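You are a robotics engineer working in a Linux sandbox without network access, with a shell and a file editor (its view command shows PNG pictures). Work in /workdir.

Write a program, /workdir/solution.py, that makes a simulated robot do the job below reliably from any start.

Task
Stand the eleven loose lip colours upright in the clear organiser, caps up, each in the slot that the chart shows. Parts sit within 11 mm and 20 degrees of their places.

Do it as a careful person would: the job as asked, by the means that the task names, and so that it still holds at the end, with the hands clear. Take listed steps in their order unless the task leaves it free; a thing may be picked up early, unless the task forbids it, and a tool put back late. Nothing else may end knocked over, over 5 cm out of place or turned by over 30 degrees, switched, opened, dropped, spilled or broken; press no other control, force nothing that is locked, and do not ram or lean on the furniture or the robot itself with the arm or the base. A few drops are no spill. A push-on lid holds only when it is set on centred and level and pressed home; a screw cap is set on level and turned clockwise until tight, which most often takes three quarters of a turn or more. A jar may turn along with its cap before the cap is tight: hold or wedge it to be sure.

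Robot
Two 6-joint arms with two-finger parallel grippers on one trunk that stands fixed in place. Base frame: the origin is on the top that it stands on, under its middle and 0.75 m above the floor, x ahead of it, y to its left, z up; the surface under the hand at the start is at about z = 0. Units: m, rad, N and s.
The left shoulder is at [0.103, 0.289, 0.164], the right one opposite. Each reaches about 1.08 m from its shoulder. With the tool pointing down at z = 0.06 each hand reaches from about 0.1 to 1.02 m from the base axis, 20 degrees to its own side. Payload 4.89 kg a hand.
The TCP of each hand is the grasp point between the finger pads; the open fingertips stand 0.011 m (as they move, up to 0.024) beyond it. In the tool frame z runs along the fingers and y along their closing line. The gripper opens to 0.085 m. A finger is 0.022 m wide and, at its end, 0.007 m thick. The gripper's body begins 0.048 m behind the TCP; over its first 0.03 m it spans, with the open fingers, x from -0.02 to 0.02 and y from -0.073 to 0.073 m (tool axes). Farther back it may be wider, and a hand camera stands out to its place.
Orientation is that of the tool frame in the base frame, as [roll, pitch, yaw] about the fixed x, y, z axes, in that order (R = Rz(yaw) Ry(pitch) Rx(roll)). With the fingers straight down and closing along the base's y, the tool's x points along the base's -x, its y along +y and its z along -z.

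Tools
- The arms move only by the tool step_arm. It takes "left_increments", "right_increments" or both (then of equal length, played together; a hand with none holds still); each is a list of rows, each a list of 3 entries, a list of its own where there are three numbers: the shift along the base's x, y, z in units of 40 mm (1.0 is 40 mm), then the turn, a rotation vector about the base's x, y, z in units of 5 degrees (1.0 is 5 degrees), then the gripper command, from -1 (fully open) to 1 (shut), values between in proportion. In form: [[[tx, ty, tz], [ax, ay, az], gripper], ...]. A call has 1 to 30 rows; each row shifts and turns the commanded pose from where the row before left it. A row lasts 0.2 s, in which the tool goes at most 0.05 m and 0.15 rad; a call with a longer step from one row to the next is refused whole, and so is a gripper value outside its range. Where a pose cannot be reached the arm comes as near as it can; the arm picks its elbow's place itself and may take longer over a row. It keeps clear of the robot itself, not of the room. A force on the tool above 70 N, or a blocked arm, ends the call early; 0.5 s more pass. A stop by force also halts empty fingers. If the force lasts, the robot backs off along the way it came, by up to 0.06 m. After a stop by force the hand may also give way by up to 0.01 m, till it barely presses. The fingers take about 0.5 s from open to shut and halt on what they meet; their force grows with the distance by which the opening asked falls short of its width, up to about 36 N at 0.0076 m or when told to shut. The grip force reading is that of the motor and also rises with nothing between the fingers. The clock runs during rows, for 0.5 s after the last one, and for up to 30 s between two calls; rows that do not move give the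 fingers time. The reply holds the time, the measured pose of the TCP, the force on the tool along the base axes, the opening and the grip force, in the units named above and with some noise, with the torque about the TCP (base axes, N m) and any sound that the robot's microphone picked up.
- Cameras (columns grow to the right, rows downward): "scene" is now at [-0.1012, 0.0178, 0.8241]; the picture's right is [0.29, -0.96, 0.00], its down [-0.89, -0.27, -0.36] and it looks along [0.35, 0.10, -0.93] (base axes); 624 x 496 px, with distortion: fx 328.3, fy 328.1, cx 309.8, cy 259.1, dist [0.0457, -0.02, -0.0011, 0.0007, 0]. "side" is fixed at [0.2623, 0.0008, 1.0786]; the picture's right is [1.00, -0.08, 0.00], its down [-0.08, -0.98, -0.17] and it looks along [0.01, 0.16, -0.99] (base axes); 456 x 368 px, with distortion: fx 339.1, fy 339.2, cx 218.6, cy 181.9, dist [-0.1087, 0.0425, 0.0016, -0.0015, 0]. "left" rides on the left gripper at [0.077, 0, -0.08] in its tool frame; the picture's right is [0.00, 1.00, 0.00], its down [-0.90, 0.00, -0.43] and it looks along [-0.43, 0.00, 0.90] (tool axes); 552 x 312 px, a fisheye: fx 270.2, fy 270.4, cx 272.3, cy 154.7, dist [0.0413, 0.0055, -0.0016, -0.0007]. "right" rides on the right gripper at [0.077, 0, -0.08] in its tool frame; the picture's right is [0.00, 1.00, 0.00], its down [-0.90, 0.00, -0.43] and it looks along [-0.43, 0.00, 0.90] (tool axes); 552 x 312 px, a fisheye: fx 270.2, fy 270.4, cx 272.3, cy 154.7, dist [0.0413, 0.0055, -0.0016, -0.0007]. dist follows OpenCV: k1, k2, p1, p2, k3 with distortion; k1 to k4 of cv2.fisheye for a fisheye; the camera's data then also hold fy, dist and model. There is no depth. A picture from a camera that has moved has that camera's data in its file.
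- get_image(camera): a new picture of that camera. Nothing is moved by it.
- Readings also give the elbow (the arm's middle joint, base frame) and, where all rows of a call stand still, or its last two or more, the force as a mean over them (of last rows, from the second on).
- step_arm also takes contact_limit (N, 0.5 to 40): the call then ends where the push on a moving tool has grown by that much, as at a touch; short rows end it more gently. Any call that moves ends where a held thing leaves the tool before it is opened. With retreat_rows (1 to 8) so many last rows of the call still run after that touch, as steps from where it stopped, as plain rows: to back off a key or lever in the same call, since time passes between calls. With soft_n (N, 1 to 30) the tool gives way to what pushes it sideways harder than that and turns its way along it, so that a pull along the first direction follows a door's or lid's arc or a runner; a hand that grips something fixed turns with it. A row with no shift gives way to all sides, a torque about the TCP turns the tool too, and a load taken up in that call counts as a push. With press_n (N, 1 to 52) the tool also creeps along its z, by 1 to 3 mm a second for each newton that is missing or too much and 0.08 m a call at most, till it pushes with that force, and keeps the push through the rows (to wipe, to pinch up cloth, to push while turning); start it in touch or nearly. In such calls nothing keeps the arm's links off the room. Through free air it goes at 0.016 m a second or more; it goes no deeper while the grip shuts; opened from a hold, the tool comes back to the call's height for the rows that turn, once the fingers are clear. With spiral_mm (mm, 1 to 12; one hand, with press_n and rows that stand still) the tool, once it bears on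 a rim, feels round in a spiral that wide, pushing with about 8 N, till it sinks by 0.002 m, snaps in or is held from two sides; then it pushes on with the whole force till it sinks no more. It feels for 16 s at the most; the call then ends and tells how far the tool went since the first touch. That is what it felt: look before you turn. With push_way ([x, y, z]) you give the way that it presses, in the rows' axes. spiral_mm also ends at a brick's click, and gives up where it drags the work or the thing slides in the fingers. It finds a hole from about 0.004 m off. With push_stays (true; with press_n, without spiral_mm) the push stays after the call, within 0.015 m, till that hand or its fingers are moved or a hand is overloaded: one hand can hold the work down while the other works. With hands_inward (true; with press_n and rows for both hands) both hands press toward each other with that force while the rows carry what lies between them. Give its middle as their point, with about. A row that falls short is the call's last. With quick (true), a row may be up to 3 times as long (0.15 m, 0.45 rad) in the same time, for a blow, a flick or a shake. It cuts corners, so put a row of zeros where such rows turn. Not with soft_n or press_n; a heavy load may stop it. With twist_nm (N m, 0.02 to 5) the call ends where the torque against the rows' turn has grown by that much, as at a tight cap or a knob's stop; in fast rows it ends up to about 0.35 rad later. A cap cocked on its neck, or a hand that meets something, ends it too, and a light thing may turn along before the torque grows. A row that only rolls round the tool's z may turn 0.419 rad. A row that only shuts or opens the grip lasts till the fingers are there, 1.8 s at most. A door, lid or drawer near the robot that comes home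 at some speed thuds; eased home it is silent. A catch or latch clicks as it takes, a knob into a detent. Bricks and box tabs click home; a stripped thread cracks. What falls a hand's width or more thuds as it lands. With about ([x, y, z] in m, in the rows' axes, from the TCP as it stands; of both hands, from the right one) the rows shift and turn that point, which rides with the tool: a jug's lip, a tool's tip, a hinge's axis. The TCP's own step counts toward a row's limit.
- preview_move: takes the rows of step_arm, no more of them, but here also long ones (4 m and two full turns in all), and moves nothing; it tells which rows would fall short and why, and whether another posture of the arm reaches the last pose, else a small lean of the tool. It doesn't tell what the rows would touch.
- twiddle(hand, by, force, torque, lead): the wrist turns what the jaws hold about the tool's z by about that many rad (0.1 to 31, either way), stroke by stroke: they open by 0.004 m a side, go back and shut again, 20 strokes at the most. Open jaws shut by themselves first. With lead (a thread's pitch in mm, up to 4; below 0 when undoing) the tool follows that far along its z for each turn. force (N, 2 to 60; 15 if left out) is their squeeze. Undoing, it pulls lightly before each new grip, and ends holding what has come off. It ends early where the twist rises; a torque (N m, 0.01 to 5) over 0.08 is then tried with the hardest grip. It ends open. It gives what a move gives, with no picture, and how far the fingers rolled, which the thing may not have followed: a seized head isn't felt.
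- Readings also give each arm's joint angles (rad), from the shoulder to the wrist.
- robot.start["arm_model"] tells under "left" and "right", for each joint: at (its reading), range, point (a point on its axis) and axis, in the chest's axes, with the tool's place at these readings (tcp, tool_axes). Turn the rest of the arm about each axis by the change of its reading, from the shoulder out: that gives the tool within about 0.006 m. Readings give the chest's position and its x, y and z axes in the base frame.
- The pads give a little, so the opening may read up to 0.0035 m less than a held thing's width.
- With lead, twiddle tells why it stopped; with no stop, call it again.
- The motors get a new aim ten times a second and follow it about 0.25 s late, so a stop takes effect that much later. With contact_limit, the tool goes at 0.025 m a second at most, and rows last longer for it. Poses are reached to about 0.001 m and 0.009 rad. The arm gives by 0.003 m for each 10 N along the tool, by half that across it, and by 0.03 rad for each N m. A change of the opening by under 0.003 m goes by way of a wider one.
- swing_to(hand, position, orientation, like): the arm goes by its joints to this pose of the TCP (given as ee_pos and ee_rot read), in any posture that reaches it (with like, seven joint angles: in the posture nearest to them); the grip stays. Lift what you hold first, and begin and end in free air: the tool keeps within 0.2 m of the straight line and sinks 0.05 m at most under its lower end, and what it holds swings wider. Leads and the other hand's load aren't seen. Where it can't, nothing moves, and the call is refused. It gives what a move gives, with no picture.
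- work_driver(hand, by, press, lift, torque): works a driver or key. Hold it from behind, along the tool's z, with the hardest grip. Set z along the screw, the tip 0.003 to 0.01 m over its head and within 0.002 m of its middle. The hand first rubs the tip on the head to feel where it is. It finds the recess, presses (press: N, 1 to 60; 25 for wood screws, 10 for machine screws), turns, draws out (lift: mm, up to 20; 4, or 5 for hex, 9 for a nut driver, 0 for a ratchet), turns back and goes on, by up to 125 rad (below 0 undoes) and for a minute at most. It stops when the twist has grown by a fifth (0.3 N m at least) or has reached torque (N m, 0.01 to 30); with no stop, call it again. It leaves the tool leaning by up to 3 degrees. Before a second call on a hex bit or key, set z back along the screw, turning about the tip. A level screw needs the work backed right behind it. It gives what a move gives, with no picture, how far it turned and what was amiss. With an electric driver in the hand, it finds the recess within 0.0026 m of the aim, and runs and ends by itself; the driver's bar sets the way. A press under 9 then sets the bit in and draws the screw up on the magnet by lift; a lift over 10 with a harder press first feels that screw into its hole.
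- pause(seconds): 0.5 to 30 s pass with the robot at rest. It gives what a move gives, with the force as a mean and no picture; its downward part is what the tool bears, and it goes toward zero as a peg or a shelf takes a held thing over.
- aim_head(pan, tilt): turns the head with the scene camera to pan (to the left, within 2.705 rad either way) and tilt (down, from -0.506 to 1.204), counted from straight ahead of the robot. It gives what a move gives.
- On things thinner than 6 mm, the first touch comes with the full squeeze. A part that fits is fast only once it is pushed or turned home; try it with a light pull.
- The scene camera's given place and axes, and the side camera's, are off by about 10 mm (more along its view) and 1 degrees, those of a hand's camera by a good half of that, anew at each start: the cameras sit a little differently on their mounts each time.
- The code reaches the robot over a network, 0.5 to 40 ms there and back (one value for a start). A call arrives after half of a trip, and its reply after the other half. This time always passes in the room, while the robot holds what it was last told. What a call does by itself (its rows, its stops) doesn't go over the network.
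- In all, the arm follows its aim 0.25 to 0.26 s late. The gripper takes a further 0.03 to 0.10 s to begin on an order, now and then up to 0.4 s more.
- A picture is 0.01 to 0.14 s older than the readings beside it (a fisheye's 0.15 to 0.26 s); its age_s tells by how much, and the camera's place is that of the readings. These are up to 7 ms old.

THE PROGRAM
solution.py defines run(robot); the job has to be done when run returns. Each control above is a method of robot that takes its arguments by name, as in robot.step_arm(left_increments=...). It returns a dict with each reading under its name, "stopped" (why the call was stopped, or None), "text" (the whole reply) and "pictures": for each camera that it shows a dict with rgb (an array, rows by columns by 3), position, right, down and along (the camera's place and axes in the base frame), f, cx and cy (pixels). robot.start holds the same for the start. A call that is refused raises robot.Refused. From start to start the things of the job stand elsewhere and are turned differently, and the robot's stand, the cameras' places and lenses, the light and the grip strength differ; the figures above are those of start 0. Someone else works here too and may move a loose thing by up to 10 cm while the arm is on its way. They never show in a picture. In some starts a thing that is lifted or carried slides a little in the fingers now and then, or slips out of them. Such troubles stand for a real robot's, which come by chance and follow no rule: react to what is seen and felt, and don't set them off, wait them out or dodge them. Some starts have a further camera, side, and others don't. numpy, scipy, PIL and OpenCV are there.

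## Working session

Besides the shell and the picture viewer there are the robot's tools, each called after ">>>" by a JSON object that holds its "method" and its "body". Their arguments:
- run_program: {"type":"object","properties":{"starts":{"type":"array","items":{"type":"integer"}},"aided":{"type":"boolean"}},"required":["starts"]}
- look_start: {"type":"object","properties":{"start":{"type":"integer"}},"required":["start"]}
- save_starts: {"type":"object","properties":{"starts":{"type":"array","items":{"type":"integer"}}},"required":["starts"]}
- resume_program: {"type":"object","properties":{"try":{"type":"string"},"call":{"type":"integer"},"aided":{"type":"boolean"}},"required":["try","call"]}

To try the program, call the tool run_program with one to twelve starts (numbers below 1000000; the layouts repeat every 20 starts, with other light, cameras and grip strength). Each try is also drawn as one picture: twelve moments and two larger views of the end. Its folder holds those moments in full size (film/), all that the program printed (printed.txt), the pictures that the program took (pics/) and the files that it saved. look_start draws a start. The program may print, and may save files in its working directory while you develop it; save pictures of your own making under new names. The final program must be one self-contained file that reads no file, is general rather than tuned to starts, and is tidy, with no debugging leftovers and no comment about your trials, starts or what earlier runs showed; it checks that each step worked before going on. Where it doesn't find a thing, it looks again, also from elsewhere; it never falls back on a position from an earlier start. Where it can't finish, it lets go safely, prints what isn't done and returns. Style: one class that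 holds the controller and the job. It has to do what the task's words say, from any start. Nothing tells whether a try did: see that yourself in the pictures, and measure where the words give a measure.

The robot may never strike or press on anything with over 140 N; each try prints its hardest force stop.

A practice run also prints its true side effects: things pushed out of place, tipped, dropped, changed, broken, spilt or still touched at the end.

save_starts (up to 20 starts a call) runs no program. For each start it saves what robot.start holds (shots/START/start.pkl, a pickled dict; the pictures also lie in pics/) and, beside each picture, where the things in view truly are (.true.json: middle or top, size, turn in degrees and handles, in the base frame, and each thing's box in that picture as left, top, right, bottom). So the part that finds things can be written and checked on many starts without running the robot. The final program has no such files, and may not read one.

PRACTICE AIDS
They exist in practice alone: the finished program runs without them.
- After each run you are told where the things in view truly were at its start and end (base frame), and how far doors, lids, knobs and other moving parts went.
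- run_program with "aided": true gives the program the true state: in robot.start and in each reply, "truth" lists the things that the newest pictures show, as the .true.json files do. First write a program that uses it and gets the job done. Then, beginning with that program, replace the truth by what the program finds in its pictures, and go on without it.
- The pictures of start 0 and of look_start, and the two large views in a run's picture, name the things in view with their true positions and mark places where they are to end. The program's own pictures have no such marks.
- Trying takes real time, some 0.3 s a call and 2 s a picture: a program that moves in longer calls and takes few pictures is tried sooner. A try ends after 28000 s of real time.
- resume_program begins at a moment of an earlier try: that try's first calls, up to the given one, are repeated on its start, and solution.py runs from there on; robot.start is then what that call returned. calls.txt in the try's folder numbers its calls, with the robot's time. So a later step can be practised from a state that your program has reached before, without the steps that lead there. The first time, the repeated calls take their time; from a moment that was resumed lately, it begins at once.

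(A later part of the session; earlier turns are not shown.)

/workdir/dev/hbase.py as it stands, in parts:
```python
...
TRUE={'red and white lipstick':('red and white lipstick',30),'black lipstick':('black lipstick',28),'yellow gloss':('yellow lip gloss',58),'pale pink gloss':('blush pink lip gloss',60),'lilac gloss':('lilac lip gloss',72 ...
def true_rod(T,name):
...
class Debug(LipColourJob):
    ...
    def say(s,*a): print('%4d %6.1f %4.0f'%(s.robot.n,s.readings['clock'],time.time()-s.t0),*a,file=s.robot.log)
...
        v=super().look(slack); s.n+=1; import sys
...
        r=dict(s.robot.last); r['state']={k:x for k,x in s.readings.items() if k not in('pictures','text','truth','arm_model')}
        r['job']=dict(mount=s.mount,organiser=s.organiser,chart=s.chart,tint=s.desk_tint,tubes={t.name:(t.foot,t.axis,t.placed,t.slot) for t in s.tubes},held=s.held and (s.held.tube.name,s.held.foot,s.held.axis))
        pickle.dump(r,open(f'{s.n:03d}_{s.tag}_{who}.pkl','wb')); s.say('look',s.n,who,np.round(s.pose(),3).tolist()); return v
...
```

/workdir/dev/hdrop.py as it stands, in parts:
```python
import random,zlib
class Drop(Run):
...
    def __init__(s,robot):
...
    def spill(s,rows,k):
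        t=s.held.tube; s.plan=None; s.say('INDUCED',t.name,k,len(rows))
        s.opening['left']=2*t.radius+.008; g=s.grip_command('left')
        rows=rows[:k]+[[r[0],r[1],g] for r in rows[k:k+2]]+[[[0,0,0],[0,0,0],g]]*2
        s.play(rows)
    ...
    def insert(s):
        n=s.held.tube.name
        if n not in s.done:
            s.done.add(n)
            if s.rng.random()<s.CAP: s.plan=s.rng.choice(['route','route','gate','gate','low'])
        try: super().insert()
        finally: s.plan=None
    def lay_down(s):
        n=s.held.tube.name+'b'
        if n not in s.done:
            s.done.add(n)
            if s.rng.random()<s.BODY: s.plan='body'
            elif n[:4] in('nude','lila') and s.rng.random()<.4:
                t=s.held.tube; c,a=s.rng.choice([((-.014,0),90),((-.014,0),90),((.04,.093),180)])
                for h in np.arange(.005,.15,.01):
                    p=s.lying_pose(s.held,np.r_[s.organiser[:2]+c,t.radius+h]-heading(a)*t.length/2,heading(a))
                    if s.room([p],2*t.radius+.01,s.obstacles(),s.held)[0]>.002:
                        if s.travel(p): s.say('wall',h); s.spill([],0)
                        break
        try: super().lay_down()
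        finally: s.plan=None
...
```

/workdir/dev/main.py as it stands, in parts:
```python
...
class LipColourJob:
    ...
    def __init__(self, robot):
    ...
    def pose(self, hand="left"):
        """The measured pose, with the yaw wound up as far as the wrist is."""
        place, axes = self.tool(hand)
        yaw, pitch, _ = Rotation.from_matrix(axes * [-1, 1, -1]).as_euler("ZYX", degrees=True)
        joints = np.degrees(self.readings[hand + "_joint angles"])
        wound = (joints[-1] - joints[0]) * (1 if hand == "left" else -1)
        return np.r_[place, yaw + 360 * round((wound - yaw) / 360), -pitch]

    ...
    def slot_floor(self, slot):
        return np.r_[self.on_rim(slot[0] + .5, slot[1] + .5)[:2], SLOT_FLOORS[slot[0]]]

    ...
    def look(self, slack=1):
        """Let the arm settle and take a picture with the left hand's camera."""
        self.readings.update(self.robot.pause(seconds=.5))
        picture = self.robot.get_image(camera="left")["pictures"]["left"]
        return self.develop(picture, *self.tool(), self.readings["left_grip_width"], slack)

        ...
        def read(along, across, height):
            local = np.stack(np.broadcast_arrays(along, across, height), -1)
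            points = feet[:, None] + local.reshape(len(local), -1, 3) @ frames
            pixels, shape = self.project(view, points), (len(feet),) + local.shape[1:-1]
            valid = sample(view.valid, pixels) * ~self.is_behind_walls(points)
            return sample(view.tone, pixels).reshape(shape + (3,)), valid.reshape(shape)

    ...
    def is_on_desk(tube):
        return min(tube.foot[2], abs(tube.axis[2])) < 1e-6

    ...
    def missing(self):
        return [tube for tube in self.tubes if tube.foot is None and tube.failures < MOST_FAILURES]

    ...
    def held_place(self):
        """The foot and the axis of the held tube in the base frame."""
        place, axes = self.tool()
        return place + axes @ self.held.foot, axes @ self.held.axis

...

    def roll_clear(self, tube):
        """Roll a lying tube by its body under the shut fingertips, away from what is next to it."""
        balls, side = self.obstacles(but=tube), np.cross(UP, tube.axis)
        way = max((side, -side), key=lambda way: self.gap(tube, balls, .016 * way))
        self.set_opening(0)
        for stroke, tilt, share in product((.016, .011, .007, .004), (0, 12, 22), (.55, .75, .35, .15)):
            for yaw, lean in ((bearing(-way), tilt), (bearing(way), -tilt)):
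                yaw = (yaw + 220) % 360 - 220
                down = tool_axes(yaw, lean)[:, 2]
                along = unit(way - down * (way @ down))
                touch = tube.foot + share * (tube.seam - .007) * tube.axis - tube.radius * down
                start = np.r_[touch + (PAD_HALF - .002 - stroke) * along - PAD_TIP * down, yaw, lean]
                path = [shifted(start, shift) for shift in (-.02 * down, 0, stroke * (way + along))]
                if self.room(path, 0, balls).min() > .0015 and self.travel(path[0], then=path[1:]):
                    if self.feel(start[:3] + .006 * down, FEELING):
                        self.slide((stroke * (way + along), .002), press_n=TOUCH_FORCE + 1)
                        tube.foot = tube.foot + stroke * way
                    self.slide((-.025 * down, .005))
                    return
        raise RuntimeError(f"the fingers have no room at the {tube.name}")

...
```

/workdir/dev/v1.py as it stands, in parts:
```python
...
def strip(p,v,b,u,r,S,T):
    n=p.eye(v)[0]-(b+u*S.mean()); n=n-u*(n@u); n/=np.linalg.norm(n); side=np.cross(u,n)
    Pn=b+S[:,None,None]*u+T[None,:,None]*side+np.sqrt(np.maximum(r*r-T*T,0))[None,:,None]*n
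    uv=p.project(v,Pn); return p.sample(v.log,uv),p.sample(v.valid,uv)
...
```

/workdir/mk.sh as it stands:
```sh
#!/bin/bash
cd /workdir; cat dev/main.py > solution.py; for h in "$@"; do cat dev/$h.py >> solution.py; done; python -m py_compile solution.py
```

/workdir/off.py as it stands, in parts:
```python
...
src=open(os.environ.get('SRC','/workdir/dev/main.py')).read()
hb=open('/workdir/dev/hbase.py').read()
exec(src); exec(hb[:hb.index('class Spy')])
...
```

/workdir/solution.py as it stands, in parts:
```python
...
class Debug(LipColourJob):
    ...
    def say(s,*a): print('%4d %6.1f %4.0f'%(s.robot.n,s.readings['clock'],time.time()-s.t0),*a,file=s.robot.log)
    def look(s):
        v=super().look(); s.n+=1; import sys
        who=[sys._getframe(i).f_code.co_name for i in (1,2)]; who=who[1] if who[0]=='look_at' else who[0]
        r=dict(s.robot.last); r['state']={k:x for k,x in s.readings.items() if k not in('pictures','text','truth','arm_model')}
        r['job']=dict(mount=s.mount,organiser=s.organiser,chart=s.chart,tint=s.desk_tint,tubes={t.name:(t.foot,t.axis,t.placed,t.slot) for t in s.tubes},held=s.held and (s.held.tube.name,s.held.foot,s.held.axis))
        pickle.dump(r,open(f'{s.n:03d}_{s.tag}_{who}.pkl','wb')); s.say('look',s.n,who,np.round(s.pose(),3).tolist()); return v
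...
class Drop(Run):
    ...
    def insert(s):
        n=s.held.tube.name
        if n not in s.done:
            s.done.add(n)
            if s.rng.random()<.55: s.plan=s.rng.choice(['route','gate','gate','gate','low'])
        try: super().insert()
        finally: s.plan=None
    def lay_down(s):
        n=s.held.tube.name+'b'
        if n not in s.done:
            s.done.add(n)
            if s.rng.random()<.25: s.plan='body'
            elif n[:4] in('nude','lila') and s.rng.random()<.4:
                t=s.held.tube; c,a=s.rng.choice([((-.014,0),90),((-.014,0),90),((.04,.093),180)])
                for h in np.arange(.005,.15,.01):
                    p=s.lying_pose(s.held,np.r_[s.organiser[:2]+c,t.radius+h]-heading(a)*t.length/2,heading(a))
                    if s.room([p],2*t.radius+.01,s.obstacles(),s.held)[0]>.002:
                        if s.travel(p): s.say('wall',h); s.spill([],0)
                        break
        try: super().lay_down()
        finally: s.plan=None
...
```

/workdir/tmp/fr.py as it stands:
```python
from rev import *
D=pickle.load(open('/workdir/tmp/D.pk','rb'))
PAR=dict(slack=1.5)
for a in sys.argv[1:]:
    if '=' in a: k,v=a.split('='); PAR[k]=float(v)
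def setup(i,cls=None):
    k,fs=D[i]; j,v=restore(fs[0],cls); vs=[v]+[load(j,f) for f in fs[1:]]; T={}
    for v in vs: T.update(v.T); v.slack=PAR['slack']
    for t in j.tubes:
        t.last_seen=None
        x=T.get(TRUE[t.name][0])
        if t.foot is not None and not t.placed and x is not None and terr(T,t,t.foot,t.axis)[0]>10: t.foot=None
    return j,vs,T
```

```bash
cd /workdir && cat > dev/hrun.py <<'E'
import traceback
class GiveUp(Exception): pass
def err(job,tube,foot=None,axis=None):
    x=job.robot.fresh.get(TRUE[tube.name][0])
    if x is None: return 'no truth'
    if foot is None: foot,axis=tube.foot,tube.axis
    c=np.array(x['centre']); s='true %s t%d'%(np.round((c-np.r_[job.organiser[:2],0])*1e3).astype(int).tolist(),x['tilt'])
    if foot is None: return 'missing; '+s
    return s+' err %s'%np.round((foot+axis*TRUE[tube.name][1]/2e3-c)*1e3,1).tolist()
class Run(Debug):
    nrev=0; troubles=0; MOST=12
    def inspect(s,tube):
        s.tag=tube.name.split()[0]
        try: return super().inspect(tube)
        finally: s.say('inspect',tube.name,None if tube.foot is None else (np.round(tube.foot,3),np.round(tube.axis,2)),err(s,tube))
    def take(s,tube,poses):
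        s.say('take',tube.name,len(poses)); r=super().take(tube,poses)
        s.say('  took',r,np.round(s.pose(),3).tolist(),'w %.4f'%s.readings['left_grip_width']); return r
    def lay_down(s):
        super().lay_down(); s.say('  laid',np.round(s.pose(),3).tolist())
    def lower_into_slot(s):
        try: super().lower_into_slot()
        finally:
            if s.held:
                f,a=s.held_place(); s.say('  lowered',np.round(s.pose(),3).tolist(),'foot off',np.round((f-s.slot_floor(s.held.tube.slot))*1e3,1),'axis',np.round(a,3),'F',s.readings['left_contact_force'])
    def check_hold(s,*a):
        s.say('  hold',err(s,s.held.tube,*s.held_place())); return super().check_hold(*a)
    def check_slot(s,view,tube):
        s.say('  placed',tube.name,err(s,tube)); return super().check_slot(view,tube)
    def follow_organiser(s,views):
        o=s.organiser; r=super().follow_organiser(views)
        if r: s.say('ORGANISER',np.round(s.organiser-o,4))
        return r
    def measure_seats(s):
        super().measure_seats()
        for t in s.tubes:
            tr=true_rod(s.robot.T,t.name); s.say('   ',t.name,t.slot,None if t.foot is None or tr is None else np.round((t.foot-tr[0])*1e3,1))
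    def search(s,*a):
        if s.missing(): s.say('search',[t.name for t in s.missing()]); s.tag='search'
        m=s.missing(); super().search(*a); s.robot.fresh=s.robot.T
        for t in m: s.say('  found',t.name,'PLACED' if t.placed else '',err(s,t))
    def review(s,doubted=None,*a):
        s.nrev+=1; tag,s.tag=s.tag,'rev%02d'%s.nrev; s.say('review',s.nrev,doubted and doubted.name,*a)
        was={t.name:(t.placed,t.foot is None) for t in s.tubes}
        try: return super().review(doubted,*a)
        finally:
            s.tag=tag; s.robot.fresh=s.robot.T
            for t in s.tubes:
                x=s.robot.T.get(TRUE[t.name][0]); P,M=was[t.name]
                if M or t is doubted or P!=t.placed or (not t.placed and not s.is_on_desk(t)) or (t.placed and x['tilt']>8):
                    s.say('  REV',t.name,'PLACED' if t.placed else 'lost' if t.foot is None else 'desk' if s.is_on_desk(t) else 'off',err(s,t))
    def route(s,goal,then=()):
        r=super().route(goal,then)
        if not r: s.say('   no route',np.round(goal,3).tolist())
        return r
    def make_room(s,tube):
        s.say('MAKE ROOM',tube.name); super().make_room(tube)
    def roll_clear(s,tube):
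        s.say('ROLL',tube.name,np.round(tube.foot,3),np.round(tube.axis,2)); super().roll_clear(tube); s.say('  rolled',np.round(tube.foot,3),np.round(s.pose(),3).tolist())
    def put_away(s,tube):
        pickle.dump({k:v for k,v in s.__dict__.items() if k not in('robot','readings')},open('state_%d.pk'%s.robot.n,'wb'))
        super().put_away(tube)
    def attempt(s,step,*a):
        def logged():
            try: step(*a)
            except Exception as e:
                s.say('TROUBLE',e if isinstance(e,(RuntimeError,GiveUp)) else traceback.format_exc()); s.troubles+=1
                if s.troubles>s.MOST: raise GiveUp()
                raise
        return super().attempt(logged)
def finish(j):
    import io,contextlib
    out=io.StringIO()
    try:
        with contextlib.redirect_stdout(out): j.run()
    except Exception: j.say(traceback.format_exc()); print(traceback.format_exc()[-300:])
    print(out.getvalue().strip().split('\n')[-1]); j.say('end; previews',j.robot.np); print('troubles',j.troubles,'clock',j.readings['clock'],'real',round(time.time()-j.t0))
def run(robot): finish(Run(robot))
E
python - <<'E'
import re
s=open('/workdir/dev/hdrop.py').read()
a=s.index('class Drop'); b=s.index('    def spill'); c=s.index('    def roll_clear')
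s='import random,zlib\nclass Drop(Run):\n    MOST=22; CAP=.3; BODY=.2\n    def __init__(s,robot):\n        super().__init__(robot); s.rng=random.Random(zlib.crc32(robot.start["pictures"]["left"]["rgb"].tobytes())); s.plan=None; s.done=set()\n'+s[b:c]+'def run(robot): finish(Drop(robot))\n'
s=s.replace('s.rng.random()<.55','s.rng.random()<s.CAP').replace('s.rng.random()<.25','s.rng.random()<s.BODY').replace("['route','gate','gate','gate','low']","['route','route','gate','gate','low']")
open('/workdir/dev/hdrop.py','w').write(s)
s=open('/workdir/dev/hbase.py').read()
s=s.replace("def look(s):\n        v=super().look();","def look(s,slack=1):\n        v=super().look(slack);").replace("who=[sys._getframe(i).f_code.co_name for i in (1,2)]; who=who[1] if who[0]=='look_at' else who[0]","who=next(n for n in (sys._getframe(i).f_code.co_name for i in (1,2,3)) if n not in('look_at','<listcomp>'))")
open('/workdir/dev/hbase.py','w').write(s)
E
cat > lg2.sh <<'E'
#!/bin/bash
grep 'INDUCED\|REV\|TROUBLE\|ROLL\|ROOM\|ORGANISER\|found\|wall\|Error' runs/$1/log.txt | cut -c1-5,18-200 | sed 's/array//g; s/  */ /g; s/, /,/g; s/ gloss//; s/ lipstick//; s/ and white//; s/ pink//; s/\[ /[/g; s/0\./\./g; s/ \]/]/g; s/the //g; s/TROUBLE/!/' | awk '{k=$0; sub(/^ *[0-9]+/,"",k); if(!(k in s) || k ~ /!/) print; s[k]=1}'
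E
cat dev/hdrop.py | head -12
```

```text
import random,zlib
class Drop(Run):
    MOST=22; CAP=.3; BODY=.2
    def __init__(s,robot):
        super().__init__(robot); s.rng=random.Random(zlib.crc32(robot.start["pictures"]["left"]["rgb"].tobytes())); s.plan=None; s.done=set()
    def spill(s,rows,k):
        t=s.held.tube; s.plan=None; s.say('INDUCED',t.name,k,len(rows))
        s.opening['left']=2*t.radius+.008; g=s.grip_command('left')
        rows=rows[:k]+[[r[0],r[1],g] for r in rows[k:k+2]]+[[[0,0,0],[0,0,0],g]]*2
        s.play(rows)
    def move(s,path,step=BRISK,hand='left'):
        if s.plan and s.held:
```

```bash
cd /workdir && cat tmp/f1.txt
```

```text
3 ['cherr far']
4 ['pale  far', 'coral MISSED t14']
5 ['pale  far', 'coral MISSED t14', 'cherr far']
7 ['red a PLACED t90 e256.6', 'pale  far']
8 ['pale  far']
10 ['coral MISSED t0']
14 ['grey   t104 e3.5']
16 ['grey   t104 e3.2']
17 ['grey   t104 e3.2', 'mauve MISSED t14']
18 ['mauve MISSED t17']
27 ['red a  t65 e3.2']
29 ['red a  t65 e4.7', 'pale  PLACED t21 e8.1']
30 ['red a  t66 e3.3']
31 ['red a  t66 e3.1', 'grey  far', 'rose  PLACED t25 e7.6']
32 ['red a  t66 e5.7', 'pale  PLACED t22 e6.7', 'rose  PLACED t25 e8.3']
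33 ['red a  t66 e5.2', 'pale  PLACED t22 e6.7', 'rose  MISSED t26']
34 ['red a  t66 e4.6', 'rose  MISSED t26']
35 ['red a  t66 e6.4', 'pale  PLACED t22 e6.7', 'rose  MISSED t26']
36 ['red a  t71 e4.0', 'pale   t22 e3.3', 'rose  MISSED t26']
42 ['yello unplaced t18 e3.1', 'coral PLACED t33 e11.5']
43 ['yello MISSED t18', 'coral MISSED t33']
44 ['coral MISSED t36']
45 ['yello  t17 e60.4', 'coral MISSED t36']
58 ['nude  far']
59 ['coral MISSED t20', 'nude  far']
60 ['coral MISSED t20', 'nude  far']
61 ['coral MISSED t20']
62 ['coral MISSED t20']
67 ['grey  far']
```

```bash
cd /workdir && cp dev/main.py dev/v6.py && ./mk.sh hbase hrun hdrop
```

```text
(no output)
```

>>> {"method": "run_program", "body": {"starts": [19,21,25,31,32,33,34,35], "aided": true}}

```text
start 19: the program ran to its end; ended at 1650 s after 999 calls; force stops 0; side effects: none; picture: runs/023_start19/film.png
truly, at the start (base frame, m): slim nude lip gloss middle [0.25, -0.162, 0.007], turned -96.0 degrees; coral lip gloss middle [0.276, -0.269, 0.007], turned -93.0 degrees; spare mauve lip gloss middle [0.254, 0.026, 0.008], turned -91.0 degrees; rose lip gloss middle [0.226, 0.107, 0.007], turned -78.0 degrees; grey lip gloss middle [0.271, -0.024, 0.008], turned -90.0 degrees; lilac lip gloss middle [0.269, -0.308, 0.008], turned -81.0 degrees; black lipstick middle [0.242, -0.06, 0.014], turned -70.0 degrees; blush pink lip gloss middle [0.229, -0.212, 0.009], turned -87.0 degrees; yellow lip gloss middle [0.237, 0.161, 0.011], turned -100.0 degrees; spare cherry lip gloss middle [0.265, -0.118, 0.008], turned -87.0 degrees; red and white lipstick middle [0.317, 0.186, 0.015], turned 30.0 degrees; grey-blue click pen button middle [0.598, 0.277, 0.168], slid to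 -0.0 (shut 0.0, open 0.005); white and lime pen button middle [0.614, 0.263, 0.166], slid to -0.0 (shut 0.0, open 0.005); gold pen cap middle [0.618, 0.246, 0.148], turned -59.0 degrees; lilac highlighter pen cap middle [0.57, 0.215, 0.123], turned -58.0 degrees; black gel pen cap middle [0.615, 0.23, 0.138], turned -59.0 degrees
truly, at the end (base frame, m): slim nude lip gloss middle [0.25, -0.162, 0.007], turned -97.0 degrees; coral lip gloss middle [0.276, -0.269, 0.007], turned -93.0 degrees; spare mauve lip gloss middle [0.375, -0.154, 0.045], turned 89.0 degrees; rose lip gloss middle [0.38, -0.173, 0.041], turned 136.0 degrees; grey lip gloss middle [0.376, -0.205, 0.03], turned 125.0 degrees; lilac lip gloss middle [0.322, 0.129, 0.008], turned 154.0 degrees; black lipstick middle [0.35, -0.103, 0.017], turned -65.0 degrees; blush pink lip gloss middle [0.358, -0.125, 0.04], turned 38.0 degrees; yellow lip gloss middle [0.349, -0.155, 0.032], turned 91.0 degrees; spare cherry lip gloss middle [0.357, -0.197, 0.038], turned 86.0 degrees; red and white lipstick middle [0.351, -0.232, 0.018], turned -19.0 degrees; spare cherry lip gloss wand middle [0.364, -0.187, 0.06], turned 86.0 degrees; grey lip gloss wand middle [0.376, -0.205, 0.064], turned 125.0 degrees; black-capped terracotta lip gloss wand middle [0.402, -0.182, 0.078], turned -89.0 degrees; spare mauve lip gloss wand middle [0.375, -0.154, 0.069], turned 89.0 degrees; pink pearl lip gloss wand middle [0.408, -0.208, 0.077], turned -89.0 degrees
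truly, parts that move: grey-blue click pen button slides from 0 (shut) to 5 (open) mm: -0 at the start, -0 to -0 on the way, -0 at the end; white and lime pen button slides from 0 (shut) to 5 (open) mm: -0 at the start, -0 to -0 on the way, -0 at the end

    return super().attempt(logged)
           ~~~~~~~~~~~~~~~^^^^^^^^
  File "solution.py", line 1419, in attempt
    step(*arguments)
    ~~~~^^^^^^^^^^^^
  File "solution.py", line 1570, in logged
    if s.troubles>s.MOST: raise GiveUp()
                          ^^^^^^^^^^^^^^
<run_path>.GiveUp

Trouble: the fingers have no room at the pale pink gloss
troubles 23 clock 1649.8 real 3317

start 21: the program ran to its end; ended at 1102 s after 730 calls; force stops 0; side effects: none; picture: runs/023_start21/film.png
truly, at the start (base frame, m): slim nude lip gloss middle [0.222, -0.071, 0.007], turned -90.0 degrees; coral lip gloss middle [0.205, -0.154, 0.007], turned -89.0 degrees; spare mauve lip gloss middle [0.219, 0.124, 0.008], turned -85.0 degrees; rose lip gloss middle [0.186, 0.223, 0.007], turned -106.0 degrees; grey lip gloss middle [0.265, 0.084, 0.008], turned -92.0 degrees; lilac lip gloss middle [0.225, -0.202, 0.008], turned -95.0 degrees; black lipstick middle [0.169, 0.028, 0.014], turned 179.0 degrees; blush pink lip gloss middle [0.232, -0.114, 0.009], turned -92.0 degrees; yellow lip gloss middle [0.173, 0.282, 0.011], turned -82.0 degrees; spare cherry lip gloss middle [0.192, -0.027, 0.008], turned -94.0 degrees; red and white lipstick middle [0.296, 0.16, 0.015], turned -29.0 degrees; grey-blue click pen button middle [0.548, 0.376, 0.168], slid to -0.0 (shut 0.0, open 0.005); mint pen cap middle [0.516, 0.371, 0.13], turned -59.0 degrees; green-capped pen cap middle [0.502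, 0.342, 0.123], turned -59.0 degrees; white and lime pen button middle [0.564, 0.363, 0.166], slid to -0.0 (shut 0.0, open 0.005); grey-capped pen cap middle [0.507, 0.326, 0.119], turned -59.0 degrees
truly, at the end (base frame, m): slim nude lip gloss middle [0.324, 0.002, 0.05], turned 67.0 degrees; coral lip gloss middle [0.324, -0.026, 0.042], turned 144.0 degrees; spare mauve lip gloss middle [0.329, -0.057, 0.045], turned 69.0 degrees; rose lip gloss middle [0.328, -0.078, 0.043], turned 90.0 degrees; grey lip gloss middle [0.327, -0.104, 0.03], turned 125.0 degrees; lilac lip gloss middle [0.327, -0.13, 0.044], turned 130.0 degrees; black lipstick middle [0.299, -0.001, 0.017], turned -171.0 degrees; blush pink lip gloss middle [0.297, -0.026, 0.033], turned 135.0 degrees; yellow lip gloss middle [0.3, -0.053, 0.032], turned 1.0 degrees; spare cherry lip gloss middle [0.299, -0.106, 0.04], turned 70.0 degrees; red and white lipstick middle [0.299, -0.13, 0.018], turned -75.0 degrees; slim nude lip gloss wand middle [0.324, 0.002, 0.079], turned 67.0 degrees; beige square lip gloss wand middle [0.377, 0.0, 0.103], turned -90.0 degrees; plum lip gloss wand middle [0.377, -0.022, 0.103], turned -90.0 degrees; square dusty pink lip gloss wand middle [0.351, -0.001, 0.079], turned -90.0 degrees; dark teal lip gloss wand middle [0.377, -0.047, 0.103], turned -90.0 degrees
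truly, parts that move: grey-blue click pen button slides from 0 (shut) to 5 (open) mm: -0 at the start, -0 to -0 on the way, -0 at the end; white and lime pen button slides from 0 (shut) to 5 (open) mm: -0 at the start, -0 to -0 on the way, -0 at the end
All eleven stand in their slots.
troubles 6 clock 1101.7 real 2062

start 25: the program ran to its end; ended at 1011 s after 683 calls; force stops 0; side effects: none; picture: runs/023_start25/film.png
truly, at the start (base frame, m): slim nude lip gloss middle [0.274, -0.166, 0.007], turned -107.0 degrees; coral lip gloss middle [0.266, -0.256, 0.007], turned -75.0 degrees; spare mauve lip gloss middle [0.251, 0.034, 0.008], turned -85.0 degrees; rose lip gloss middle [0.246, 0.109, 0.007], turned -112.0 degrees; grey lip gloss middle [0.233, -0.032, 0.008], turned -106.0 degrees; lilac lip gloss middle [0.258, -0.313, 0.008], turned -91.0 degrees; black lipstick middle [0.302, -0.057, 0.014], turned 52.0 degrees; blush pink lip gloss middle [0.28, -0.215, 0.009], turned -89.0 degrees; yellow lip gloss middle [0.216, 0.186, 0.011], turned -83.0 degrees; spare cherry lip gloss middle [0.26, -0.114, 0.008], turned -92.0 degrees; red and white lipstick middle [0.349, 0.171, 0.015], turned -46.0 degrees; grey-blue click pen button middle [0.598, 0.276, 0.168], slid to -0.0 (shut 0.0, open 0.005); white and lime pen button middle [0.614, 0.263, 0.166], slid to -0.0 (shut 0.0, open 0.005); gold pen cap middle [0.618, 0.246, 0.148], turned -59.0 degrees; green-capped pen cap middle [0.552, 0.242, 0.123], turned -59.0 degrees; lilac highlighter pen cap middle [0.57, 0.215, 0.123], turned -58.0 degrees
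truly, at the end (base frame, m): slim nude lip gloss middle [0.375, -0.099, 0.05], turned 30.0 degrees; coral lip gloss middle [0.374, -0.126, 0.042], turned 144.0 degrees; spare mauve lip gloss middle [0.374, -0.153, 0.045], turned 56.0 degrees; rose lip gloss middle [0.375, -0.178, 0.043], turned -121.0 degrees; grey lip gloss middle [0.376, -0.205, 0.03], turned 122.0 degrees; lilac lip gloss middle [0.376, -0.23, 0.044], turned 176.0 degrees; black lipstick middle [0.348, -0.1, 0.017], turned 47.0 degrees; blush pink lip gloss middle [0.348, -0.125, 0.033], turned 13.0 degrees; yellow lip gloss middle [0.348, -0.152, 0.032], turned 135.0 degrees; spare cherry lip gloss middle [0.349, -0.204, 0.04], turned 71.0 degrees; red and white lipstick middle [0.351, -0.23, 0.018], turned -81.0 degrees; slim nude lip gloss wand middle [0.375, -0.099, 0.079], turned 30.0 degrees; beige square lip gloss wand middle [0.427, -0.1, 0.103], turned -90.0 degrees; plum lip gloss wand middle [0.427, -0.122, 0.103], turned -90.0 degrees; square dusty pink lip gloss wand middle [0.401, -0.101, 0.079], turned -90.0 degrees; dark teal lip gloss wand middle [0.427, -0.147, 0.103], turned -90.0 degrees
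truly, parts that move: grey-blue click pen button slides from 0 (shut) to 5 (open) mm: -0 at the start, -0 to -0 on the way, -0 at the end; white and lime pen button slides from 0 (shut) to 5 (open) mm: -0 at the start, -0 to -0 on the way, -0 at the end
All eleven stand in their slots.
troubles 5 clock 1011.4 real 1840

start 31: the program ran to its end; ended at 942 s after 621 calls; force stops 0; side effects: none; picture: runs/023_start31/film.png
truly, at the start (base frame, m): slim nude lip gloss middle [0.186, -0.079, 0.007], turned -88.0 degrees; coral lip gloss middle [0.218, -0.169, 0.007], turned -98.0 degrees; spare mauve lip gloss middle [0.182, 0.13, 0.008], turned -98.0 degrees; rose lip gloss middle [0.195, 0.217, 0.007], turned -96.0 degrees; grey lip gloss middle [0.256, 0.065, 0.008], turned -90.0 degrees; lilac lip gloss middle [0.223, -0.214, 0.008], turned -90.0 degrees; black lipstick middle [0.166, 0.028, 0.014], turned 3.0 degrees; blush pink lip gloss middle [0.225, -0.12, 0.009], turned -88.0 degrees; yellow lip gloss middle [0.177, 0.267, 0.011], turned -82.0 degrees; spare cherry lip gloss middle [0.189, -0.024, 0.008], turned -97.0 degrees; red and white lipstick middle [0.253, 0.268, 0.015], turned 156.0 degrees; grey-blue click pen button middle [0.548, 0.376, 0.168], slid to -0.0 (shut 0.0, open 0.005); mint pen cap middle [0.516, 0.371, 0.13], turned -59.0 degrees; white and lime pen button middle [0.564, 0.363, 0.166], slid to -0.0 (shut 0.0, open 0.005); short black pen cap middle [0.531, 0.375, 0.123], turned -58.0 degrees; green-capped pen cap middle [0.502, 0.342, 0.123], turned -59.0 degrees
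truly, at the end (base frame, m): slim nude lip gloss middle [0.323, -0.001, 0.05], turned 76.0 degrees; coral lip gloss middle [0.324, -0.026, 0.042], turned 55.0 degrees; spare mauve lip gloss middle [0.325, -0.052, 0.045], turned 57.0 degrees; rose lip gloss middle [0.324, -0.079, 0.043], turned 93.0 degrees; grey lip gloss middle [0.326, -0.105, 0.03], turned 126.0 degrees; lilac lip gloss middle [0.327, -0.131, 0.044], turned 112.0 degrees; black lipstick middle [0.299, 0.0, 0.017], turned 13.0 degrees; blush pink lip gloss middle [0.299, -0.028, 0.033], turned 136.0 degrees; yellow lip gloss middle [0.299, -0.053, 0.032], turned 137.0 degrees; spare cherry lip gloss middle [0.299, -0.106, 0.04], turned 70.0 degrees; red and white lipstick middle [0.299, -0.131, 0.018], turned 65.0 degrees; slim nude lip gloss wand middle [0.323, -0.001, 0.079], turned 76.0 degrees; beige square lip gloss wand middle [0.377, 0.0, 0.103], turned -90.0 degrees; plum lip gloss wand middle [0.377, -0.022, 0.103], turned -90.0 degrees; square dusty pink lip gloss wand middle [0.351, -0.001, 0.079], turned -90.0 degrees; dark teal lip gloss wand middle [0.377, -0.047, 0.103], turned -90.0 degrees
truly, parts that move: grey-blue click pen button slides from 0 (shut) to 5 (open) mm: -0 at the start, -0 to -0 on the way, -0 at the end; white and lime pen button slides from 0 (shut) to 5 (open) mm: -0 at the start, -0 to -0 on the way, -0 at the end
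All eleven stand in their slots.
troubles 1 clock 941.9 real 1732

start 32: the program ran to its end; ended at 1198 s after 789 calls; force stops 0; side effects: none; picture: runs/023_start32/film.png
truly, at the start (base frame, m): slim nude lip gloss middle [0.269, -0.112, 0.007], turned -90.0 degrees; coral lip gloss middle [0.24, -0.209, 0.007], turned -94.0 degrees; spare mauve lip gloss middle [0.254, 0.072, 0.008], turned -92.0 degrees; rose lip gloss middle [0.242, 0.154, 0.007], turned -99.0 degrees; grey lip gloss middle [0.285, 0.024, 0.008], turned -100.0 degrees; lilac lip gloss middle [0.238, -0.252, 0.008], turned -78.0 degrees; black lipstick middle [0.281, -0.024, 0.014], turned -29.0 degrees; blush pink lip gloss middle [0.245, -0.148, 0.009], turned -90.0 degrees; yellow lip gloss middle [0.222, 0.224, 0.011], turned -76.0 degrees; spare cherry lip gloss middle [0.255, -0.072, 0.008], turned -85.0 degrees; red and white lipstick middle [0.315, 0.201, 0.015], turned 179.0 degrees; grey-blue click pen button middle [0.598, 0.326, 0.168], slid to -0.0 (shut 0.0, open 0.005); white and lime pen button middle [0.614, 0.313, 0.166], slid to -0.0 (shut 0.0, open 0.005); mint pen cap middle [0.566, 0.321, 0.13], turned -59.0 degrees; green-capped pen cap middle [0.552, 0.292, 0.123], turned -59.0 degrees; short black pen cap middle [0.581, 0.325, 0.123], turned -58.0 degrees
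truly, at the end (base frame, m): slim nude lip gloss middle [0.373, -0.05, 0.05], turned 167.0 degrees; coral lip gloss middle [0.374, -0.076, 0.042], turned 56.0 degrees; spare mauve lip gloss middle [0.375, -0.102, 0.045], turned 57.0 degrees; rose lip gloss middle [0.375, -0.129, 0.043], turned 91.0 degrees; grey lip gloss middle [0.375, -0.154, 0.03], turned 123.0 degrees; lilac lip gloss middle [0.376, -0.179, 0.044], turned -72.0 degrees; black lipstick middle [0.349, -0.05, 0.017], turned -35.0 degrees; blush pink lip gloss middle [0.353, -0.081, 0.034], turned 143.0 degrees; yellow lip gloss middle [0.35, -0.103, 0.032], turned 136.0 degrees; spare cherry lip gloss middle [0.349, -0.153, 0.04], turned 69.0 degrees; red and white lipstick middle [0.35, -0.181, 0.018], turned 129.0 degrees; slim nude lip gloss wand middle [0.373, -0.05, 0.079], turned 167.0 degrees; beige square lip gloss wand middle [0.427, -0.051, 0.103], turned -90.0 degrees; plum lip gloss wand middle [0.427, -0.073, 0.103], turned -90.0 degrees; square dusty pink lip gloss wand middle [0.401, -0.051, 0.079], turned -90.0 degrees; coral lip gloss wand middle [0.374, -0.076, 0.067], turned 56.0 degrees
truly, parts that move: grey-blue click pen button slides from 0 (shut) to 5 (open) mm: -0 at the start, -0 to -0 on the way, -0 at the end; white and lime pen button slides from 0 (shut) to 5 (open) mm: -0 at the start, -0 to -0 on the way, -0 at the end
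All eleven stand in their slots.
troubles 7 clock 1198.2 real 2208

start 33: the program ran to its end; ended at 1130 s after 747 calls; force stops 0; side effects: none; picture: runs/023_start33/film.png
truly, at the start (base frame, m): slim nude lip gloss middle [0.245, -0.166, 0.007], turned -90.0 degrees; coral lip gloss middle [0.248, -0.249, 0.007], turned -93.0 degrees; spare mauve lip gloss middle [0.231, 0.041, 0.008], turned -80.0 degrees; rose lip gloss middle [0.252, 0.103, 0.007], turned -100.0 degrees; grey lip gloss middle [0.245, -0.024, 0.008], turned -104.0 degrees; lilac lip gloss middle [0.231, -0.31, 0.008], turned -93.0 degrees; black lipstick middle [0.311, -0.05, 0.014], turned -167.0 degrees; blush pink lip gloss middle [0.23, -0.207, 0.009], turned -98.0 degrees; yellow lip gloss middle [0.237, 0.161, 0.011], turned -91.0 degrees; spare cherry lip gloss middle [0.239, -0.114, 0.008], turned -111.0 degrees; red and white lipstick middle [0.399, 0.129, 0.015], turned -137.0 degrees; lilac highlighter pen cap middle [0.57, 0.215, 0.123], turned -58.0 degrees; white and lime pen button middle [0.614, 0.263, 0.166], slid to -0.0 (shut 0.0, open 0.005); grey-capped pen cap middle [0.557, 0.226, 0.119], turned -59.0 degrees; green-capped pen cap middle [0.552, 0.242, 0.123], turned -59.0 degrees; gold pen cap middle [0.618, 0.246, 0.148], turned -59.0 degrees
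truly, at the end (base frame, m): slim nude lip gloss middle [0.374, -0.101, 0.05], turned 88.0 degrees; coral lip gloss middle [0.248, -0.249, 0.007], turned -93.0 degrees; spare mauve lip gloss middle [0.375, -0.154, 0.045], turned 57.0 degrees; rose lip gloss middle [0.38, -0.172, 0.041], turned 79.0 degrees; grey lip gloss middle [0.374, -0.203, 0.03], turned 126.0 degrees; lilac lip gloss middle [0.375, -0.23, 0.044], turned -73.0 degrees; black lipstick middle [0.348, -0.102, 0.017], turned -172.0 degrees; blush pink lip gloss middle [0.359, -0.125, 0.04], turned 125.0 degrees; yellow lip gloss middle [0.349, -0.152, 0.032], turned 83.0 degrees; spare cherry lip gloss middle [0.349, -0.205, 0.04], turned 77.0 degrees; red and white lipstick middle [0.349, -0.232, 0.018], turned -157.0 degrees; spare cherry lip gloss wand middle [0.349, -0.205, 0.064], turned 77.0 degrees; lilac lip gloss wand middle [0.375, -0.23, 0.067], turned -73.0 degrees; grey lip gloss wand middle [0.374, -0.203, 0.064], turned 126.0 degrees; pink pearl lip gloss wand middle [0.402, -0.206, 0.077], turned -90.0 degrees; spare mauve lip gloss wand middle [0.375, -0.154, 0.069], turned 57.0 degrees
truly, parts that move: white and lime pen button slides from 0 (shut) to 5 (open) mm: -0 at the start, -0 to -0 on the way, -0 at the end
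desk(t)) or (t.placed and x['tilt']>8):
                                                                 ~~~~~~~~~~~~^^^
  File "solution.py", line 774, in is_on_desk
    return min(tube.foot[2], abs(tube.axis[2])) < 1e-6
               ~~~~~~~~~^^^
TypeError: 'NoneType' object is not subscriptable

Trouble: the slot of the coral gloss is blocked
troubles 14 clock 1130.3 real 2125

start 34: the program ran to its end; ended at 1213 s after 807 calls; force stops 0; side effects: none; picture: runs/023_start34/film.png
truly, at the start (base frame, m): slim nude lip gloss middle [0.19, -0.171, 0.007], turned -93.0 degrees; coral lip gloss middle [0.22, -0.251, 0.007], turned -89.0 degrees; spare mauve lip gloss middle [0.182, 0.037, 0.008], turned -84.0 degrees; rose lip gloss middle [0.181, 0.11, 0.007], turned -88.0 degrees; grey lip gloss middle [0.219, -0.008, 0.008], turned -82.0 degrees; lilac lip gloss middle [0.173, -0.322, 0.008], turned -107.0 degrees; black lipstick middle [0.258, -0.053, 0.014], turned 77.0 degrees; blush pink lip gloss middle [0.178, -0.209, 0.009], turned -95.0 degrees; yellow lip gloss middle [0.171, 0.182, 0.011], turned -84.0 degrees; spare cherry lip gloss middle [0.218, -0.116, 0.008], turned -88.0 degrees; red and white lipstick middle [0.27, 0.097, 0.015], turned -16.0 degrees; lilac highlighter pen cap middle [0.52, 0.215, 0.123], turned -58.0 degrees; grey-capped pen cap middle [0.507, 0.226, 0.119], turned -59.0 degrees; green-capped pen cap middle [0.502, 0.242, 0.123], turned -59.0 degrees; black gel pen cap middle [0.565, 0.23, 0.138], turned -59.0 degrees; gold pen cap middle [0.568, 0.246, 0.148], turned -59.0 degrees
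truly, at the end (base frame, m): slim nude lip gloss middle [0.324, -0.1, 0.05], turned 76.0 degrees; coral lip gloss middle [0.324, -0.124, 0.042], turned 56.0 degrees; spare mauve lip gloss middle [0.325, -0.151, 0.045], turned 55.0 degrees; rose lip gloss middle [0.326, -0.178, 0.043], turned 91.0 degrees; grey lip gloss middle [0.326, -0.204, 0.03], turned 126.0 degrees; lilac lip gloss middle [0.327, -0.228, 0.044], turned 150.0 degrees; black lipstick middle [0.299, -0.099, 0.017], turned 29.0 degrees; blush pink lip gloss middle [0.298, -0.124, 0.033], turned 46.0 degrees; yellow lip gloss middle [0.299, -0.153, 0.032], turned 84.0 degrees; spare cherry lip gloss middle [0.3, -0.203, 0.04], turned 90.0 degrees; red and white lipstick middle [0.301, -0.231, 0.018], turned -125.0 degrees; slim nude lip gloss wand middle [0.324, -0.1, 0.079], turned 76.0 degrees; beige square lip gloss wand middle [0.377, -0.1, 0.103], turned -90.0 degrees; plum lip gloss wand middle [0.377, -0.122, 0.103], turned -90.0 degrees; square dusty pink lip gloss wand middle [0.351, -0.101, 0.079], turned -90.0 degrees; dark teal lip gloss wand middle [0.377, -0.147, 0.103], turned -90.0 degrees
All eleven stand in their slots.
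troubles 5 clock 1213.3 real 2145

start 35: the program ran to its end; ended at 1019 s after 686 calls; force stops 0; side effects: none; picture: runs/023_start35/film.png
truly, at the start (base frame, m): slim nude lip gloss middle [0.243, -0.124, 0.007], turned -98.0 degrees; coral lip gloss middle [0.269, -0.211, 0.007], turned -97.0 degrees; spare mauve lip gloss middle [0.244, 0.081, 0.008], turned -89.0 degrees; rose lip gloss middle [0.229, 0.173, 0.007], turned -91.0 degrees; grey lip gloss middle [0.235, 0.037, 0.008], turned -83.0 degrees; lilac lip gloss middle [0.228, -0.258, 0.008], turned -81.0 degrees; black lipstick middle [0.31, -0.001, 0.014], turned 56.0 degrees; blush pink lip gloss middle [0.249, -0.166, 0.009], turned -82.0 degrees; yellow lip gloss middle [0.232, 0.225, 0.011], turned -92.0 degrees; spare cherry lip gloss middle [0.231, -0.073, 0.008], turned -84.0 degrees; red and white lipstick middle [0.318, 0.095, 0.015], turned 154.0 degrees; pink rosette lip gloss wand middle [0.427, -0.124, 0.102], turned -90.0 degrees; dark teal lip gloss wand middle [0.427, -0.097, 0.103], turned -90.0 degrees; brick-red lip gloss wand middle [0.428, -0.18, 0.095], turned -90.0 degrees; plum lip gloss wand middle [0.427, -0.072, 0.103], turned -90.0 degrees; dove-topped lip gloss wand middle [0.428, -0.154, 0.093], turned -90.0 degrees
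truly, at the end (base frame, m): slim nude lip gloss middle [0.375, -0.05, 0.05], turned 74.0 degrees; coral lip gloss middle [0.374, -0.077, 0.042], turned 144.0 degrees; spare mauve lip gloss middle [0.375, -0.102, 0.045], turned 54.0 degrees; rose lip gloss middle [0.374, -0.128, 0.043], turned 88.0 degrees; grey lip gloss middle [0.375, -0.154, 0.03], turned 125.0 degrees; lilac lip gloss middle [0.376, -0.179, 0.044], turned 66.0 degrees; black lipstick middle [0.347, -0.05, 0.017], turned -63.0 degrees; blush pink lip gloss middle [0.348, -0.077, 0.033], turned 135.0 degrees; yellow lip gloss middle [0.349, -0.104, 0.032], turned 136.0 degrees; spare cherry lip gloss middle [0.349, -0.155, 0.04], turned 77.0 degrees; red and white lipstick middle [0.35, -0.182, 0.018], turned 134.0 degrees; slim nude lip gloss wand middle [0.375, -0.05, 0.079], turned 74.0 degrees; beige square lip gloss wand middle [0.426, -0.051, 0.103], turned -90.0 degrees; plum lip gloss wand middle [0.427, -0.072, 0.103], turned -90.0 degrees; square dusty pink lip gloss wand middle [0.401, -0.051, 0.079], turned -90.0 degrees; dark teal lip gloss wand middle [0.427, -0.097, 0.103], turned -90.0 degrees
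truly, parts that move: grey-blue click pen button slides from 0 (shut) to 5 (open) mm: -0 at the start, -0 to -0 on the way, -0 at the end; white and lime pen button slides from 0 (shut) to 5 (open) mm: -0 at the start, -0 to -0 on the way, -0 at the end
All eleven stand in their slots.
troubles 5 clock 1019.5 real 1900
```

```bash
cd /workdir; ls runs | tail -15; cat lg.sh lg2.sh; wc -l dev/main.py
```

```text
022_start10
022_start12
022_start13
022_start14
022_start15
022_start17
022_start18
023_start19
023_start21
023_start25
023_start31
023_start32
023_start33
023_start34
023_start35
#!/bin/bash
grep -v '^   preview' runs/$1/log.txt | grep -v ' look \|hold before\| take \|took False' | cut -c1-210 | sed 's/stopped in row/row/; s/(left hand): the force on the tool changed by as much as was asked.*/touch/; s/array//g; s/  */ /g; s/, /,/g'
#!/bin/bash
grep 'INDUCED\|REV\|TROUBLE\|ROLL\|ROOM\|ORGANISER\|found\|wall\|Error' runs/$1/log.txt | cut -c1-5,18-200 | sed 's/array//g; s/  */ /g; s/, /,/g; s/ gloss//; s/ lipstick//; s/ and white//; s/ pink//; s/\[ /[/g; s/0\./\./g; s/ \]/]/g; s/the //g; s/TROUBLE/!/' | awk '{k=$0; sub(/^ *[0-9]+/,"",k); if(!(k in s) || k ~ /!/) print; s[k]=1}'
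1458 dev/main.py
```

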